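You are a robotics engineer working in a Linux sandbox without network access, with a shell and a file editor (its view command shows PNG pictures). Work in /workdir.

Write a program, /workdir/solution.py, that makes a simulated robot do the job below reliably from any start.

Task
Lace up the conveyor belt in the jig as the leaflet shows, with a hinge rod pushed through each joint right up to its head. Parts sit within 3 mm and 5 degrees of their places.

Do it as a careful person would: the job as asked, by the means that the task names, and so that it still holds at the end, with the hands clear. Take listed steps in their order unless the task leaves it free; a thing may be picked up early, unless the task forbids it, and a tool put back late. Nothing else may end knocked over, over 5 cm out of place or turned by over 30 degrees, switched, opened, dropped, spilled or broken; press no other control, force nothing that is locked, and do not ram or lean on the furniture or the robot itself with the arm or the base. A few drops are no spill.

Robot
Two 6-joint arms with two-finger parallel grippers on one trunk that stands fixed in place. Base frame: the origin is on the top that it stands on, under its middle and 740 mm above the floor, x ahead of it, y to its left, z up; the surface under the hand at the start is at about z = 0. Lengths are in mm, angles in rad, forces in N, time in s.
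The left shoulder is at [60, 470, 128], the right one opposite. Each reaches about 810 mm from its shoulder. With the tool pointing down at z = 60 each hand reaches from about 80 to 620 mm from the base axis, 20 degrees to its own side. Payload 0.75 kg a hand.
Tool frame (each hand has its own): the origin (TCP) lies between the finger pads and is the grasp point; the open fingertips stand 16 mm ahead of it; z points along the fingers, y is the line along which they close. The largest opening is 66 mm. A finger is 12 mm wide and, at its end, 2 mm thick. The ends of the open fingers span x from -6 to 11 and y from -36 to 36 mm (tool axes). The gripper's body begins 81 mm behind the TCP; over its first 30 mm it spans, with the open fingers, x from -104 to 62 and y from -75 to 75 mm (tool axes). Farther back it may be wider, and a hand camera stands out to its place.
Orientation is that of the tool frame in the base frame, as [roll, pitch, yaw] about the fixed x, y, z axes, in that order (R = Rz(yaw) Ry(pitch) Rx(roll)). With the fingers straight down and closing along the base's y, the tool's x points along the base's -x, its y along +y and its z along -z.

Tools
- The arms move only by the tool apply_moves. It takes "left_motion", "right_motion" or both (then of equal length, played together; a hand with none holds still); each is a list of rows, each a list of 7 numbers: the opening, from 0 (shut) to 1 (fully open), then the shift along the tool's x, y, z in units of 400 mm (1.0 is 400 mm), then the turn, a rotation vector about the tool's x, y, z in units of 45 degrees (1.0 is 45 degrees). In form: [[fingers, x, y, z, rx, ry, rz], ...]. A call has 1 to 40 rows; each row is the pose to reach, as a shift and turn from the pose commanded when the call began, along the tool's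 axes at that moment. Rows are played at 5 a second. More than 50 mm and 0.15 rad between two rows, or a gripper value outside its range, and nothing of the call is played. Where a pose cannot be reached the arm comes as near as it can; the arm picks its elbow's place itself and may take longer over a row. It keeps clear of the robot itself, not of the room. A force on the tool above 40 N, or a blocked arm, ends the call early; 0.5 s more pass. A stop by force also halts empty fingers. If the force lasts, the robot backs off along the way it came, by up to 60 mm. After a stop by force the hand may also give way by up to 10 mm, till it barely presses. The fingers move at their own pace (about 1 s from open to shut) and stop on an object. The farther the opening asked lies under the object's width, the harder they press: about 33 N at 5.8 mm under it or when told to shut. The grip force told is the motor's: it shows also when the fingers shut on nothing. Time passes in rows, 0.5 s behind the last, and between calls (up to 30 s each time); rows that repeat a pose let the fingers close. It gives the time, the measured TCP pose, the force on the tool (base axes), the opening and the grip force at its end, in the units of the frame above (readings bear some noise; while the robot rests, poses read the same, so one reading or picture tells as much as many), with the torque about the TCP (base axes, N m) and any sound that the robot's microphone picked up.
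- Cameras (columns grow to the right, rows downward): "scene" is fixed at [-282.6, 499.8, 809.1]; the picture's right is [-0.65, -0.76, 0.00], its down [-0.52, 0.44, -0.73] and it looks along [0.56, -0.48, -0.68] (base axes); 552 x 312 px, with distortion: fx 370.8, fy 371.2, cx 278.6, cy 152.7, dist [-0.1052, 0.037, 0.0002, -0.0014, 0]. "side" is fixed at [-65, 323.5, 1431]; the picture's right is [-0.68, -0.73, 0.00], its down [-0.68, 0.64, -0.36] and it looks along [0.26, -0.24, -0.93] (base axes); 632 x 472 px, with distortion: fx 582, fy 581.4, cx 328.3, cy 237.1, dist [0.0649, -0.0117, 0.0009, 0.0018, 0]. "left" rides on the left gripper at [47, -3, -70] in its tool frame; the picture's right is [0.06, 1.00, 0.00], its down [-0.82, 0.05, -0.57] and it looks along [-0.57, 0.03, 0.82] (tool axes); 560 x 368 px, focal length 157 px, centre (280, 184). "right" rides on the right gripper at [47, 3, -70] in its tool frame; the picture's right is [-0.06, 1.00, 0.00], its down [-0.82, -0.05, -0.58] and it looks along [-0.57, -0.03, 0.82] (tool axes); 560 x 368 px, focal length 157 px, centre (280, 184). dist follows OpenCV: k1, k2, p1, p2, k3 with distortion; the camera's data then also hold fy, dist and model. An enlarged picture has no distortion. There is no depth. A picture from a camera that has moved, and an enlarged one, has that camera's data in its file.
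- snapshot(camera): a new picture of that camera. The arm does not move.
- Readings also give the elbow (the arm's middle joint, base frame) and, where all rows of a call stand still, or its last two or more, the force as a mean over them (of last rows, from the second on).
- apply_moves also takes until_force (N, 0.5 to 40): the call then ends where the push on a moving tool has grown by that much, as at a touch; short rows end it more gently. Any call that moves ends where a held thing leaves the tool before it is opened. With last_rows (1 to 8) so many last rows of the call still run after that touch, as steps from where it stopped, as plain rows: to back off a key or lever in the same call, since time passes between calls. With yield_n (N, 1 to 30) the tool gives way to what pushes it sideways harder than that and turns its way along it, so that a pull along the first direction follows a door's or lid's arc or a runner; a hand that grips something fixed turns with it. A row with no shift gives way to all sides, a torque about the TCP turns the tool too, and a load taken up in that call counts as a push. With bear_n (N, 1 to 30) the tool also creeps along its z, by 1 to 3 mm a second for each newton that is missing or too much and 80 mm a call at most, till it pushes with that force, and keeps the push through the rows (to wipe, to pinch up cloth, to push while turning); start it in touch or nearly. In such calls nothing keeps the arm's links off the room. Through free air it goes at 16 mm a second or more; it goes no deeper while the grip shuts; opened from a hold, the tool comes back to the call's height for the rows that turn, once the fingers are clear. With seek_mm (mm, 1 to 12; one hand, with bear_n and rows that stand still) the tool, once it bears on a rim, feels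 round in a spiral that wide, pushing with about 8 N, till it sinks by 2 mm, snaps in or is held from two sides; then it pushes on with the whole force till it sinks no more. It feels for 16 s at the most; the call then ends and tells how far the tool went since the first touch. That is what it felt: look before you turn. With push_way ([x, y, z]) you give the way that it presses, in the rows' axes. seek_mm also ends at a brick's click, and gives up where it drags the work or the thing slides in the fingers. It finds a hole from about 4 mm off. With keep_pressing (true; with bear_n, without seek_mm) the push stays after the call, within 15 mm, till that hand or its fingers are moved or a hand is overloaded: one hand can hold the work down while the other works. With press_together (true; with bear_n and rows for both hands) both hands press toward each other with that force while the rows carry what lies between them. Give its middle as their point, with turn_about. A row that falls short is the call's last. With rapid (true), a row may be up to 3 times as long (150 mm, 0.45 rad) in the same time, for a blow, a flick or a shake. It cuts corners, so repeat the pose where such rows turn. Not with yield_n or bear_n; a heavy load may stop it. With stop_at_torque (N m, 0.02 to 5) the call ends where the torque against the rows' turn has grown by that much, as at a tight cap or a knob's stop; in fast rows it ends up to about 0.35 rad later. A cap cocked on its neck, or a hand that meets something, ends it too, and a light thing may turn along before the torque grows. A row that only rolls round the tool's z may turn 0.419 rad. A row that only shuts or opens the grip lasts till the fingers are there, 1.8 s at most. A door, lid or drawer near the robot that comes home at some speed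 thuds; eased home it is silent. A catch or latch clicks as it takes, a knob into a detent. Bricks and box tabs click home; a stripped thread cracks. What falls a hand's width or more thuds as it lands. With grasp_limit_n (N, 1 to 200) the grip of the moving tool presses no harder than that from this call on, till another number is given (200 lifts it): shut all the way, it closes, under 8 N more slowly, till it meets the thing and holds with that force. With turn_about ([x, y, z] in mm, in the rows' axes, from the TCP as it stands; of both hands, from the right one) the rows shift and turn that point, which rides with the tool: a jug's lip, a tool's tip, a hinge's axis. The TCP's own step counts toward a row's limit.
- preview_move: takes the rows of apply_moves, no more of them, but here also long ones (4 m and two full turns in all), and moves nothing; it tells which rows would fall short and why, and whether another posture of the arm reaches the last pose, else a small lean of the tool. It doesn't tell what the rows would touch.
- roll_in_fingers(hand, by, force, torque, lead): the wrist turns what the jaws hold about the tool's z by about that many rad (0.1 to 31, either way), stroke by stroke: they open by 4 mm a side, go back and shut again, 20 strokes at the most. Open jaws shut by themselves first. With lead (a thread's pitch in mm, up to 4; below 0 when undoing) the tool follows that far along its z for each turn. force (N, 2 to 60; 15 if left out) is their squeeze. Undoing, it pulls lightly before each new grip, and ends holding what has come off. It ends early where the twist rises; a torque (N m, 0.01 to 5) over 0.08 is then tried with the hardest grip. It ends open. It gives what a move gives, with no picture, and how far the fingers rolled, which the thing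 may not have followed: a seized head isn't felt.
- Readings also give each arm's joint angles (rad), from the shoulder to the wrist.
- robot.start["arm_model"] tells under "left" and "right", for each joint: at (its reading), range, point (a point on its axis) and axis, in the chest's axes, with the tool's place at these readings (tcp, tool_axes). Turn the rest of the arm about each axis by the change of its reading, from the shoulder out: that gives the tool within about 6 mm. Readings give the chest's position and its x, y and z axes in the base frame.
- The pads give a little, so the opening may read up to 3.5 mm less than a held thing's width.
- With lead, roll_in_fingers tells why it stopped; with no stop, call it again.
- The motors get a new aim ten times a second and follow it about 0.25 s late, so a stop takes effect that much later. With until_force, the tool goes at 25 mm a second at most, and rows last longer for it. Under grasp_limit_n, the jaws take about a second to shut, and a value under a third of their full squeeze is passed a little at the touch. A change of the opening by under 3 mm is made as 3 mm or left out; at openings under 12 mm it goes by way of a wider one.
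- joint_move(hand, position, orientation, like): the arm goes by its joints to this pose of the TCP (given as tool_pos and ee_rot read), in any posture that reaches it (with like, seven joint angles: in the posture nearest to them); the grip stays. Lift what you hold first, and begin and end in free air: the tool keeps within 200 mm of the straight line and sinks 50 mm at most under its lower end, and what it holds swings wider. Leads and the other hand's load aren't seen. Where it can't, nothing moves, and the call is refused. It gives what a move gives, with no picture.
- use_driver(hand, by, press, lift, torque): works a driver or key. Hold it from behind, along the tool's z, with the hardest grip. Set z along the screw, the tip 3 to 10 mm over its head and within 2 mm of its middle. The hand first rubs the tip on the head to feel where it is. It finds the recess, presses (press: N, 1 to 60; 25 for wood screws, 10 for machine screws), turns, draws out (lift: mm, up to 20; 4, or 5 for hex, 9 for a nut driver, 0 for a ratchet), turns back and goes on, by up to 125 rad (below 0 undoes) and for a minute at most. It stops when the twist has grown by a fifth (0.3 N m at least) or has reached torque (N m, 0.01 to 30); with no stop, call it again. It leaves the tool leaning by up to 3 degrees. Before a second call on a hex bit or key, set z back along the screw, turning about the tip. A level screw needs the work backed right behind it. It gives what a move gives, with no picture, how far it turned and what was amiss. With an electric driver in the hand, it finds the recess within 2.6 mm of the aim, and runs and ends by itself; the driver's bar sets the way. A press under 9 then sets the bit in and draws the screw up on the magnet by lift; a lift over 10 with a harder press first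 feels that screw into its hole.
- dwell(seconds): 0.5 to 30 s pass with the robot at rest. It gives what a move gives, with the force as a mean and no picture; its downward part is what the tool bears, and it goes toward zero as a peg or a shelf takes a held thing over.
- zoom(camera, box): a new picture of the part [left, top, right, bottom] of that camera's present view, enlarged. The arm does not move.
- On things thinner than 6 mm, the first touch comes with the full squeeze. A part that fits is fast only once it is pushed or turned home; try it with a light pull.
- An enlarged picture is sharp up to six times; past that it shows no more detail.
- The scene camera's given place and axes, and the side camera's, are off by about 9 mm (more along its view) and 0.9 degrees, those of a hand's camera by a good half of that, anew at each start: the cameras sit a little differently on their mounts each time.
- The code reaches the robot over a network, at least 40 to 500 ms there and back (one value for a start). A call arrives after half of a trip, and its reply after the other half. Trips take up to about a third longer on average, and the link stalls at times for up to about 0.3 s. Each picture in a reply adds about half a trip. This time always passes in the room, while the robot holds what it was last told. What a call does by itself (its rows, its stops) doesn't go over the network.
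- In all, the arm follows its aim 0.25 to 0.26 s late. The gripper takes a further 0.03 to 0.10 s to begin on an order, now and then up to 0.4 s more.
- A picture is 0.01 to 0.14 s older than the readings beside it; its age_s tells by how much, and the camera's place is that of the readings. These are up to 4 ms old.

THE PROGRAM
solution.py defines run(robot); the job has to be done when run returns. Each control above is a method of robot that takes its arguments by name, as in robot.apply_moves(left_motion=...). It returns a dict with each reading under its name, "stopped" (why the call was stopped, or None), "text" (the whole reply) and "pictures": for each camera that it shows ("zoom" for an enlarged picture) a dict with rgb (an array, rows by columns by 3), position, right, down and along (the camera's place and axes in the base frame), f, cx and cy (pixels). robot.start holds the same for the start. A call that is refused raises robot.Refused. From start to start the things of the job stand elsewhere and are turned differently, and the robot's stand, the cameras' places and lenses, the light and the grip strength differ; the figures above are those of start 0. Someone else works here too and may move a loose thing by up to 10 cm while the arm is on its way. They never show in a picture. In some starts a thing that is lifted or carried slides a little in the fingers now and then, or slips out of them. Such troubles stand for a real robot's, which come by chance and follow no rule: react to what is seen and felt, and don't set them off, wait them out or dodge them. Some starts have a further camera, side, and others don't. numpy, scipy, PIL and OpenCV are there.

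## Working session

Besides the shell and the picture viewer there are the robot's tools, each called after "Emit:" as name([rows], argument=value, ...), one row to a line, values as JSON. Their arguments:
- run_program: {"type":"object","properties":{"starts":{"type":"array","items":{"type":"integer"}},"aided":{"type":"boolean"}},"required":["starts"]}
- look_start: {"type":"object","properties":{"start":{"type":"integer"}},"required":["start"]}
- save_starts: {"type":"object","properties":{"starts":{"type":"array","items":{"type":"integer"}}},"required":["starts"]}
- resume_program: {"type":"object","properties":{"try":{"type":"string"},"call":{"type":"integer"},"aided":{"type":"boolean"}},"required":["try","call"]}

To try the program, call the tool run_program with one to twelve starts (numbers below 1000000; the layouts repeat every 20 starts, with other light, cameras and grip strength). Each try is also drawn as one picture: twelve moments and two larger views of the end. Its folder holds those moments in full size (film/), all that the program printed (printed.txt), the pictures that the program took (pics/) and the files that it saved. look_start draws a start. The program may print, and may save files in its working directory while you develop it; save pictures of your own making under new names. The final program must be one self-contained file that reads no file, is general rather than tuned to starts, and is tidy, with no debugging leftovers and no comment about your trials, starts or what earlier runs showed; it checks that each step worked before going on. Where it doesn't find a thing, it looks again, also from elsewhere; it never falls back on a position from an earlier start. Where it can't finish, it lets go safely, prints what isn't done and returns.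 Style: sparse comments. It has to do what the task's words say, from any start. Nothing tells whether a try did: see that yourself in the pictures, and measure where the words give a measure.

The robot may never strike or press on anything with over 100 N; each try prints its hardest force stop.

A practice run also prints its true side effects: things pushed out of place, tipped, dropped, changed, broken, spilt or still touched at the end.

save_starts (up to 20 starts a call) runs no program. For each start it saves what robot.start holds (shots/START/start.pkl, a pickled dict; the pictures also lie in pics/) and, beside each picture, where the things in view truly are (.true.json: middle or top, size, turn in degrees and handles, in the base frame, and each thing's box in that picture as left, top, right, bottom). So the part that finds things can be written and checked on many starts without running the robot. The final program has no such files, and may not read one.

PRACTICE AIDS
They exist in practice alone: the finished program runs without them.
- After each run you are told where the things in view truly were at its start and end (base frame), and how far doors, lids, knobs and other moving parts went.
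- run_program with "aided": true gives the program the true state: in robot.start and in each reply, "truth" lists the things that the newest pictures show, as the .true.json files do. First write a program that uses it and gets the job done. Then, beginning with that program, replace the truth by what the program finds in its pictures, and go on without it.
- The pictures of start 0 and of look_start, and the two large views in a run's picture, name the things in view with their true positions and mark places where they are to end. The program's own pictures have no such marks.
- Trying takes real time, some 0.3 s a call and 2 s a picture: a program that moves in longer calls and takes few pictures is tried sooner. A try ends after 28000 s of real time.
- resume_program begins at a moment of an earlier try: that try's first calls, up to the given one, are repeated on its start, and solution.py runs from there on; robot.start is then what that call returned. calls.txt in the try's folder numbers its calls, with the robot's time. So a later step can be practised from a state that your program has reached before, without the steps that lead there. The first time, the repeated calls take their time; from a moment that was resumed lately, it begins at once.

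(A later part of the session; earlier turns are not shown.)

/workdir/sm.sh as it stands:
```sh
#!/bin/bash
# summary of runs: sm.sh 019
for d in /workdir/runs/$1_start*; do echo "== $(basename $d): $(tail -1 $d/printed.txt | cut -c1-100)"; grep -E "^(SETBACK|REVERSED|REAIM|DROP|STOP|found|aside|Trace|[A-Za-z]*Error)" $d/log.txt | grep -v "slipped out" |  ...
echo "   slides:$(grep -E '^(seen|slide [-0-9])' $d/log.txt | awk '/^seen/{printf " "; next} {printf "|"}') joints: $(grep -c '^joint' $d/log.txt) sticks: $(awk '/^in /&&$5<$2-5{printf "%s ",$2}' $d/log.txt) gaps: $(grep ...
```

```bash
cd /workdir; ./sm.sh 061 5 | cut -c1-150
```

```text
== 061_start1029: The belt is laced.
   slides: | | | | | joints: 13 sticks: 81  gaps: L -0.4 L -0.2 L -0.1 L 1.7 0.7 L 1.6 0.2 -0.2 -0.2 1.3 0.3 0.7 0.4  stretch 1.0
== 061_start1031: The belt is laced.
      1 STOP 25 stopped in row 5 (left hand): the held thing left the tool; the commanded pose is now the me
      1 found flight[245. 359.   3.   1.   1.  68.]
      2 REAIM
   slides: | | | | | joints: 13 sticks:  gaps: L 0.3 L 0.2 L 0.1 L 0.2 L 0.2 0.0 0.4 1.0 0.2 1.3 0.2 0.2  stretch 2.3
== 061_start1032: The belt is laced.
   slides: | | | | | joints: 13 sticks:  gaps: L 0.0 L 0.0 L -0.0 L 0.2 L 0.2 0.0 0.3 0.5 0.8 -0.1  stretch -0.3
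== 061_start1063: The belt is laced.
      2 SETBACK advance (5,) the part is no longer where it was 
   slides: | | | | | joints: 14 sticks:  gaps: L -0.0 L 0.1 L -0.0 L 0.0 L -0.3 -0.0 0.1 0.1 0.5 -0.3  stretch 2.5
== 061_start1076: The belt is laced.
   slides: | | | | | joints: 13 sticks:  gaps: L 0.0 L 0.1 L -0.1 L 0.1 L -0.0 0.0 -0.1 0.0 0.1 0.1  stretch 0.9
== 061_start1080: The belt is laced.
      1 REAIM
   slides: | | | | || joints: 13 sticks:  gaps: L -0.0 L -0.3 L -0.3 L -0.3 L -0.0 -0.1 0.5 -0.2 0.5 -0.1  stretch 1.2
== 061_start1083: The belt is laced.
      1 STOP 34 stopped in row 10 (left hand): the held thing left the tool; the commanded pose is now the m
      1 found flight[327. 400.   1.  -1.   1.  25.] flat[280. 322.   1.   2.   7.  21.]
      1 SETBACK advance (5,) the part is no longer where it was 
   slides: | | | | | joints: 14 sticks:  gaps: L 0.1 L -0.2 L 0.2 L -0.2 L -0.0 0.3 0.8 0.0 0.7 0.6 -0.1  stretch 1.0
== 061_start1084: The belt is laced.
      1 SETBACK advance (7,) the knuckles did not mesh 
   slides: | | | | ||||| ||||| joints: 13 sticks:  gaps: L -0.3 L -1.2 L -0.3 L 0.0 L -0.2 -0.2 -0.1 0.0 1.0 0.1 0.5  stretch 1.1
== 061_start1092: The belt is laced.
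   slides: | | | | | joints: 14 sticks:  gaps: L -0.2 L 0.1 L 0.0 L 0.0 L -0.0 -0.0 0.1 0.1 0.0 -0.1  stretch 0.6
== 061_start1099: The belt is laced.
   slides: | | | | | joints: 13 sticks:  gaps: L 0.2 L 0.1 L 0.1 L 0.1 L 0.0 -0.2 -0.1 0.2 0.3 0.1  stretch 3.3
== 061_start1122: The belt is laced.
      1 found flat[459. 262.   1.   1.   3.  20.]
      1 SETBACK advance (7,) the part is no longer where it was 
   slides: | | | | | joints: 13 sticks:  gaps: L 0.2 L 0.1 L 0.0 L 0.3 L 0.0 0.0 -0.2 0.0 0.3 -0.2  stretch 0.8
== 061_start1148: The belt is laced.
   slides: | | | | | joints: 13 sticks: 100  gaps: L -0.0 L 0.1 L -0.1 L 0.2 L -0.0 0.1 -0.1 0.4 0.3 0.1  stretch 0.7
```

```bash
cd /workdir && ls && wc -l src/*.py && cat runs/061_start1084/log.txt | head -200
```

```text
build.py
dev
e1.py
e10.py
e11.py
e12.py
e13.py
e14.py
e15.py
e2.py
e3.py
e4.py
e5.py
e6.py
e7.py
e8.py
e9.py
exp.py
final_v1.py
final_v2.py
final_v3.py
final_v4.py
lib0.py
mont.py
pics
runs
shots
sm.sh
solution.py
src
src_bak1
src_bak10
src_bak11
src_bak2
src_bak3
src_bak4
src_bak5
src_bak6
src_bak7
src_bak8
src_bak9
start0
  185 src/a_geom.py
  238 src/b_view.py
  377 src/c_map.py
  197 src/d_arm.py
  635 src/e_job.py
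   44 src/z_debug.py
 1676 total
route [61.3]
route [68.7]
  [3] call 7 r flat*:0.95/39/s1.1 rod*:1.00/42/s0.1 rod*:1.00/42/s0.1 rod*:1.00/42/s0.1 rod*:1.00/42/s0.1 rod*:1.00/29/s0.1
route [46.1]
  [4] call 9 r rod:0.97/73/s1.3 rod:0.97/73/s0.5 rod:0.98/74/s1.1 rod:0.97/73/s0.7 rod:0.97/74/s0.5 flat:0.97/36/s0.5 flat*:0.22/8/s0.5 end*:0.19/4/s1.3 end*:1.00/20/s0.2
route [45.6]
route [66.9]
  [5] call 12 l flat*:1.00/81/s1.3 flat*:1.00/57/s0.6 flat*:0.99/31/s0.6
route [55.1]
  [6] call 14 l flat:0.98/87/s0.7 flat:0.99/63/s0.5 end0:0.98/14/s0.7 flat*:0.95/83/s0.4
route [31.1]
  [7] call 16 l end0:0.96/76/s0.6 flat:0.98/113/s0.7 flat:0.96/52/s1.0 flat:1.00/59/s0.7 rod:0.88/57/s1.0 rod:0.93/64/s0.3 rod:0.91/66/s0.9 rod:0.89/65/s0.7 rod:0.98/58/s0.7 flat:0.66/34/s0.7 flat*:0.64/33/s0.7
map flat[ 427. -117.   84.]-60 rod[ 359. -341.   83.]0 rod[ 428. -350.   83.]0 rod[ 323. -337.   83.]0 rod[ 394. -346.   83.]0 rod[ 463. -354.   83.]0 end[455.  15.   1.]0 flight[284. 402.  97.]60 flat[279. 261.  79.]-60 flat[90. 57.  4.]-60 flight[549. 327.  88.]17
grip left [284. 402.   0.  -0.   0.  97.] [9.5, 15] cost 0
route [32.8]
  [8] call 18 l flight:0.95/183/s0.8 flat:1.00/77/s0.5
  [9] call 20 l flight:0.92/261/s0.8 flat:0.98/91/s0.7
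  [10] call 23 l flight:0.81/317/s1.4 flat:1.00/99/s1.3
pick err [-0.4  0.7 -0.4] [284.1 401.9   0.2   0.1   0.2  96.7]
width 17.8
hold 0.85 n 328 [-0.5 -1.1  0.1 -0.1  0.3  0. ] w 17.8
  [11] call 26 l flat:1.00/53/s0.5
route [26.]
lookout (-28, -4, 29)
hold 0.73 n 238 [-0.1  0.1  0.  -0.3 -0.1 -0.1] w 17.8
  [12] call 28 l end0:0.92/112/s0.8 flat:1.00/99/s1.1 flat:1.00/62/s0.7 rod:1.00/19/s0.5
hover [-25.9  -3.3  23.2   0.4   0.1   0.2]
hold 0.83 n 264 [ 0.1 -0.   0.   0.1 -0.1  0.1] w 17.8
  [13] call 30 l end0:0.93/84/s1.1 flat:0.97/81/s1.4 flat:1.00/37/s0.9
hold 0.84 n 266 [ 0.   0.  -0.  -0.1 -0.3 -0. ] w 17.8
  [14] call 32 l end0:0.82/104/s0.2 flat:0.99/75/s0.7 flat:1.00/37/s0.6
seen [-26.8  -1.4   3.3  -0.1  -0.1  -0.1]
slide 2.0 [-12.6   0.4   1.5  -0.3  -0.1  -0.2]
slide on [-5.5  0.2  1.  -0.2 -0.  -0.1]
slide home [ 0.  -0.4  0.5 -0.2  0.1 -0. ]
route [37.1]
  [15] call 39 l flight1:0.99/69/s0.7 end0:1.00/11/s0.5 flat:0.99/133/s0.7 flat:1.00/68/s0.8 rod:0.98/32/s0.2 rod:0.97/54/s0.8 rod:0.96/40/s0.6 rod:0.99/25/s0.6
joint 1 [-0.1  0.5  0.1]
route [38.7]
rod [ 428. -349.   25.   -0.    0.   83.] 0.0 cost 4
route [34.9]
  [16] call 42 r rod:1.00/81/s0.7 rod:1.00/33/s0.9 rod:0.98/53/s0.8 rod:0.83/34/s2.1 rod:0.88/47/s1.6 flat:0.97/35/s1.1 flight1:0.91/11/s0.4
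way 1.00/80 0.86/71 head 1.00/18 tip 1.00/4 head 0.20/15 tip 0.23/13
  [17] call 44 r rod:1.00/83/s0.5 rod:1.00/27/s1.1 rod:0.94/44/s0.5 rod:0.67/24/s1.8 rod*:0.74/26/s2.1 rod:0.63/29/s0.9 rod*:0.70/33/s1.0 flat:0.81/35/s0.4 flight1:0.81/13/s0.9
way 1.00/83 0.87/70 head 1.00/20 tip 1.00/1 head 0.17/6 tip 0.40/15
  [18] call 47 r rod:1.00/78/s0.4 rod:0.92/23/s0.2 rod:1.00/47/s0.4 rod:0.63/20/s1.7 rod*:0.68/21/s1.6 rod:0.40/15/s0.4 rod*:0.39/14/s0.6 flat:0.68/32/s0.5 flat*:0.68/32/s0.5 flight1:0.75/13/s1.0 flight1*:0.75/13/s1.0
way 1.00/79 0.88/65 head 1.00/23 tip nan/0 head nan/0 tip 0.44/18
pick err [ 0.1 -1.5  0.7] [ 428.2 -349.8   25.    -0.     0.1   82.8]
width 4.5
route [18.2]
  [19] call 51 r flat:0.82/117/s1.7 flight1:0.98/46/s0.6 end0:1.00/17/s0.4 flat:0.96/23/s1.1
joint 1 [0.2 0.5 0.1]
hold 1.00 n 70 [-1.1  0.   0.2 -0.   0.2  0.1] w 4.5
  [20] call 53 r rod:0.96/22/s0.4 rod:0.93/14/s0.5 rod:0.97/28/s0.8
tip [-10.7  -2.9  23.9] [0, 4, -4] 0.00
hold 1.00 n 70 [-0.1  0.   0.1 -0.  -0.   0. ] w 4.5
  [21] call 55 r
mouth 1.04 -0.75 0.25
bore [-32.7  -0.8   4.4]
hold 0.99 n 68 [ 0.3 -0.  -0.4 -0.  -0.1 -0. ] w 4.5
  [22] call 59 r
mouth 1.10 0.5 -0.25
aimed [-8.7  0.7  0.1]
first [ 6.  -0.1 -0.5] [-6.9, -5.5, -0.6]
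  [23] call 63 r
mouth 0.72 7.25 -4.0
stripe 0.000
in 43 0 0 41.0 [-7.2, -6.6, -0.7] [ 2.   0.6 -0.6] [0.5 0.3]
in 62 0 0 61.0 [-8.4, -6.3, -0.2] [ 0.9  0.1 -0.2] [0.1 0.1]
in 81 0 0 79.8 [-7.5, -6.9, -0.1] [ 1.   0.2 -1.1] [0.2 0.9]
in 100 0 0 98.8 [-7.8, -7.4, 0.2] [ 1.1  0.1 -0.8] [0.1 0.6]
in 117 0 0 115.8 [-8.0, -8.5, -0.2] [ 1.  -0.4 -0.8] [-0.4  0.6]
route [0.2]
  [24] call 72 r flight1:0.97/53/s0.9 end0:1.00/12/s0.3 flat:0.70/89/s1.4 flat*:0.62/73/s3.3
head 18.1 y 0.75 -0.089
gap 18.10020757710277
push 55 [ 2.1 -1.   0.8] [-6.8, -5.0, -0.4]
push 47 [0.9 0.5 0.5] [-7.5, -6.6, 0.5]
push 3 [ 0.5  0.9 -0.1] [-8.5, -9.0, -0.5]
push -5 [ 8.  -4.6  0.4] [-9.0, -12.9, -0.8]
route [0.2]
  [25] call 80 r flight1:0.99/58/s0.5 end0:1.00/12/s0.3 flat:0.75/95/s1.8
head -0.3 y 1.0 -0.099
gap -0.3478358362972507
grip left [ 278.  261.   -0.    0.    0. -101.] [9.5, 15] cost 0
route [0.3]
route [59.4]
  [26] call 84 l flat:0.96/187/s1.1
  [27] call 86 l flat:0.96/259/s0.7
  [28] call 89 l flat:0.94/328/s0.8
pick err [-0.6  0.2 -0.2] [278.8 261.4  -0.1  -0.   -0.   78.4]
width 17.5
hold 0.97 n 339 [ 0.9 -0.5 -0.2 -0.1 -0.1  0. ] w 17.5
  [29] call 92 l
route [32.7]
lookout (-28, -4, 29)
hold 0.94 n 300 [-0.   0.  -0.  -0.1 -0.  -0. ] w 17.5
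  [30] call 96 l flight1:0.87/97/s0.9 flat:0.97/85/s1.1 flat:1.00/61/s0.7 rod:0.97/15/s1.1
hover [-26.9  -2.   22.9   0.9   0.2   0.2]
hold 0.93 n 299 [-0.  0. -0.  0. -0.  0.] w 17.5
  [31] call 98 l flight1:0.88/58/s0.8 flat:0.99/75/s0.6 flat:0.96/63/s0.9
hold 0.93 n 298 [-0. -0.  0.  0. -0.  0.] w 17.5
  [32] call 100 l flight1:0.83/85/s0.8 flat:0.97/72/s1.0 flat:0.96/64/s0.9
seen [-26.4  -2.2   2.3   0.1   0.1  -0.3]
slide 2.0 [-14.2  -0.8   0.9   0.   -0.1  -0.3]
slide on [-5.6 -0.7  0.5  0.1 -0.  -0.1]
slide home [ 0.3 -1.7  0.3  0.   0.2  0.1]
route [46.7]
  [33] call 107 l flat2:0.91/59/s0.5 flight1:1.00/15/s0.9 end0:1.00/10/s0.1 flat:0.98/137/s0.8 flat:0.99/67/s0.3 rod:0.95/30/s0.5 rod:0.99/55/s0.6 rod:1.00/41/s0.5
joint 2 [ 0.4 -0.7  0.2]
route [50.7]
rod [ 462. -355.   25.   -0.    0.   83.] 0.0 cost 3
route [24.2]
  [34] call 110 r rod:1.00/81/s0.5 rod:0.92/37/s0.6 rod:0.80/45/s2.0 rod:0.80/51/s0.9 flat:1.00/28/s1.3
way 1.00/81 0.84/72 head 1.00/18 tip 1.00/4 head 0.13/15 tip 0.15/13
  [35] call 112 r rod:0.99/83/s0.4 rod:0.84/31/s0.5 rod:0.78/37/s2.0 rod:0.68/36/s1.3 rod*:0.54/30/s2.2 flat:0.84/28/s1.6
way 0.99/83 0.90/74 head 1.00/20 tip 1.00/1 head 0.25/4 tip 0.53/15
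  [36] call 115 r rod:1.00/79/s0.2 rod:0.58/17/s0.4 rod*:0.46/15/s2.5 rod:0.71/25/s0.7 rod*:0.71/25/s0.7 rod:0.65/18/s1.8 rod*:0.14/3/s1.1 flat:0.83/32/s1.0
way 1.00/79 0.89/68 head 1.00/22 tip nan/0 head nan/0 tip 0.17/18
pick err [ 0.7 -0.1 -1. ] [ 460.9 -355.1   25.1   -0.     0.    82.6]
width 4.5
route [10.1]
  [37] call 119 r flat:0.94/133/s0.5 flat2:0.95/51/s0.5 flight1:1.00/14/s0.4 end0:1.00/11/s0.7 flat:0.99/47/s0.5
joint 2 [ 0.4 -0.8  0.2]
hold 0.96 n 66 [-1.  -0.   0.4 -0.   0.2  0.2] w 4.5
  [38] call 121 r rod:0.95/28/s1.1 rod:0.98/35/s0.7
tip [-10.9  -2.4  27.5] [0, 4, -4] 0.00
hold 0.93 n 64 [-0.1 -0.   0.1  0.   0.   0. ] w 4.5
  [39] call 123 r
mouth 0.98 -2.75 1.0
bore [-29.9   3.1   4. ]
hold 0.95 n 66 [ 0.1  0.  -0.2 -0.  -0.1 -0. ] w 4.5
  [40] call 127 r rod:0.98/51/s1.5
mouth 1.03 -2.25 0.25
aimed [-8.9  0.1  0.5]
first [ 7.8  0.9 -0.4] [-5.8, -5.0, -0.7]
  [41] call 131 r
mouth 0.71 -6.0 -5.75
stripe 0.000
in 43 0 0 41.6 [-7.1, -5.8, -0.2] [ 1.3 -0.1 -0.8] [-0.   0.5]
in 62 0 0 61.6 [-7.3, -6.2, 0.0] [ 0.4  0.  -0.1] [0.1 0.1]
in 81 0 0 80.8 [-5.6, -6.7, -0.9] [ 0.   0.9 -0.4] [0.9 0.4]
in 100 0 0 99.3 [-5.9, -7.2, 0.6] [ 0.6  0.2 -0.7] [0.2 0.6]
in 117 0 0 116.5 [-7.0, -8.2, 0.5] [ 0.4  0.8 -0.7] [0.8 0.6]
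route [20.9]
  [42] call 140 r flat2:0.97/54/s0.8 flight1:1.00/9/s0.2 flat:0.71/90/s3.0 flat*:0.68/85/s3.3 end0:1.00/12/s0.7
head 18.7 y 2.0 -0.084
gap 18.716102340972594
push 55 [1.  1.  0.7] [-5.9, -6.7, 0.0]
push 47 [ 1.1 -0.5  0.4] [-6.9, -6.9, 0.2]
push 3 [ 0.5 -0.3 -0.3] [-6.5, -7.8, 0.1]
push -5 [ 6.9 -2.8  0.5] [-7.1, -12.1, 0.0]
route [20.8]
  [43] call 148 r flat2:0.99/57/s0.8 flight1:0.93/9/s0.6 flat:0.79/100/s1.5 end0:1.00/12/s0.2
head -1.2 y 2.25 -0.095
gap -1.1663893378379613
grip left [  90.   58.    0.    0.    0. -176.] [9.5, 15] cost 0
route [18.3]
route [53.7]
  [44] call 151 l flat:0.96/191/s0.6 flat2:0.60/17/s0.8 flat2*:0.60/17/s0.8
  [45] call 153 l flat:0.95/258/s0.9
  [46] call 156 l flat:0.94/329/s0.8
pick err [-0.8  0.3  0. ] [88.9 57.8  0.  -0.1 -0.1  3.8]
width 17.5
hold 0.95 n 335 [ 0.3 -0.1 -0.1 -0.1 -0.1  0.1] w 17.5
  [47] call 159 l
route [4.6]
lookout (-28, -4, 29)
hold 0.94 n 323 [-0.1  0.  -0.  -0.   0.1 -0. ] w 17.5
  [48] call 162 l flat2:0.88/98/s0.9
hover [-28.7  -3.8  24.3   0.2  -0.1   0.2]
hold 0.93 n 323 [ 0.   0.  -0.  -0.  -0.1  0. ] w 17.5
  [49] call 164 l flat2:0.87/82/s0.6
hold 0.94 n 324 [ 0.  0. -0.  0. -0.  0.] w 17.5
  [50] call 166 l flat2:0.82/74/s0.3
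seen [-27.2  -1.    2.6  -0.    0.1   0.1]
slide 2.0 [-14.5  -0.6   1.2  -0.3   0.   -0.4]
slide on [-5.6 -0.6  1.4 -0.1  0.1 -0.1]
slide home [ 0.2 -0.5  1.1 -0.1  0.2 -0.2]
route [56.5]
  [51] call 173 l flat3:0.94/71/s0.6 flight1:1.00/12/s0.6 flat:0.97/97/s0.7 rod:0.99/57/s3.3 rod:0.97/41/s2.4 rod:0.94/22/s2.0
joint 3 [ 0.1 -0.2  0.2]
grip left [548. 327.  -0.  -0.  -0. -92.] [9.5, 15] cost 0
route [-6.   8.9]
  [52] call 177 l flight:0.97/176/s0.7
  [53] call 179 l flight:0.91/264/s0.8
  [54] call 182 l flight:0.87/332/s1.8
pick err [ 0.3 -1.  -2.5] [548.9 326.7  -0.    0.   -0.   88.1]
width 17.5
hold 0.87 n 343 [ 0.8 -1.   0.  -0.1  0.2  0.2] w 17.5
  [55] call 185 l
route [-4.6  8.5]
lookout (-28, -4, 29)
hold 0.80 n 289 [-0.1  0.  -0.1 -0.   0.1 -0. ] w 17.5
  [56] call 189 l flat3:0.94/80/s1.2
hover [-24.7  -4.5  29.4  -0.2  -0.7   0.4]
hold 0.82 n 324 [ 0.  0.  0. -0. -0.  0.] w 17.5
  [57] call 191 l flat3:0.85/89/s0.4
hold 0.82 n 323 [ 0.  0. -0. -0. -0.  0.] w 17.5
  [58] call 193 l flat3:0.82/94/s0.5
```

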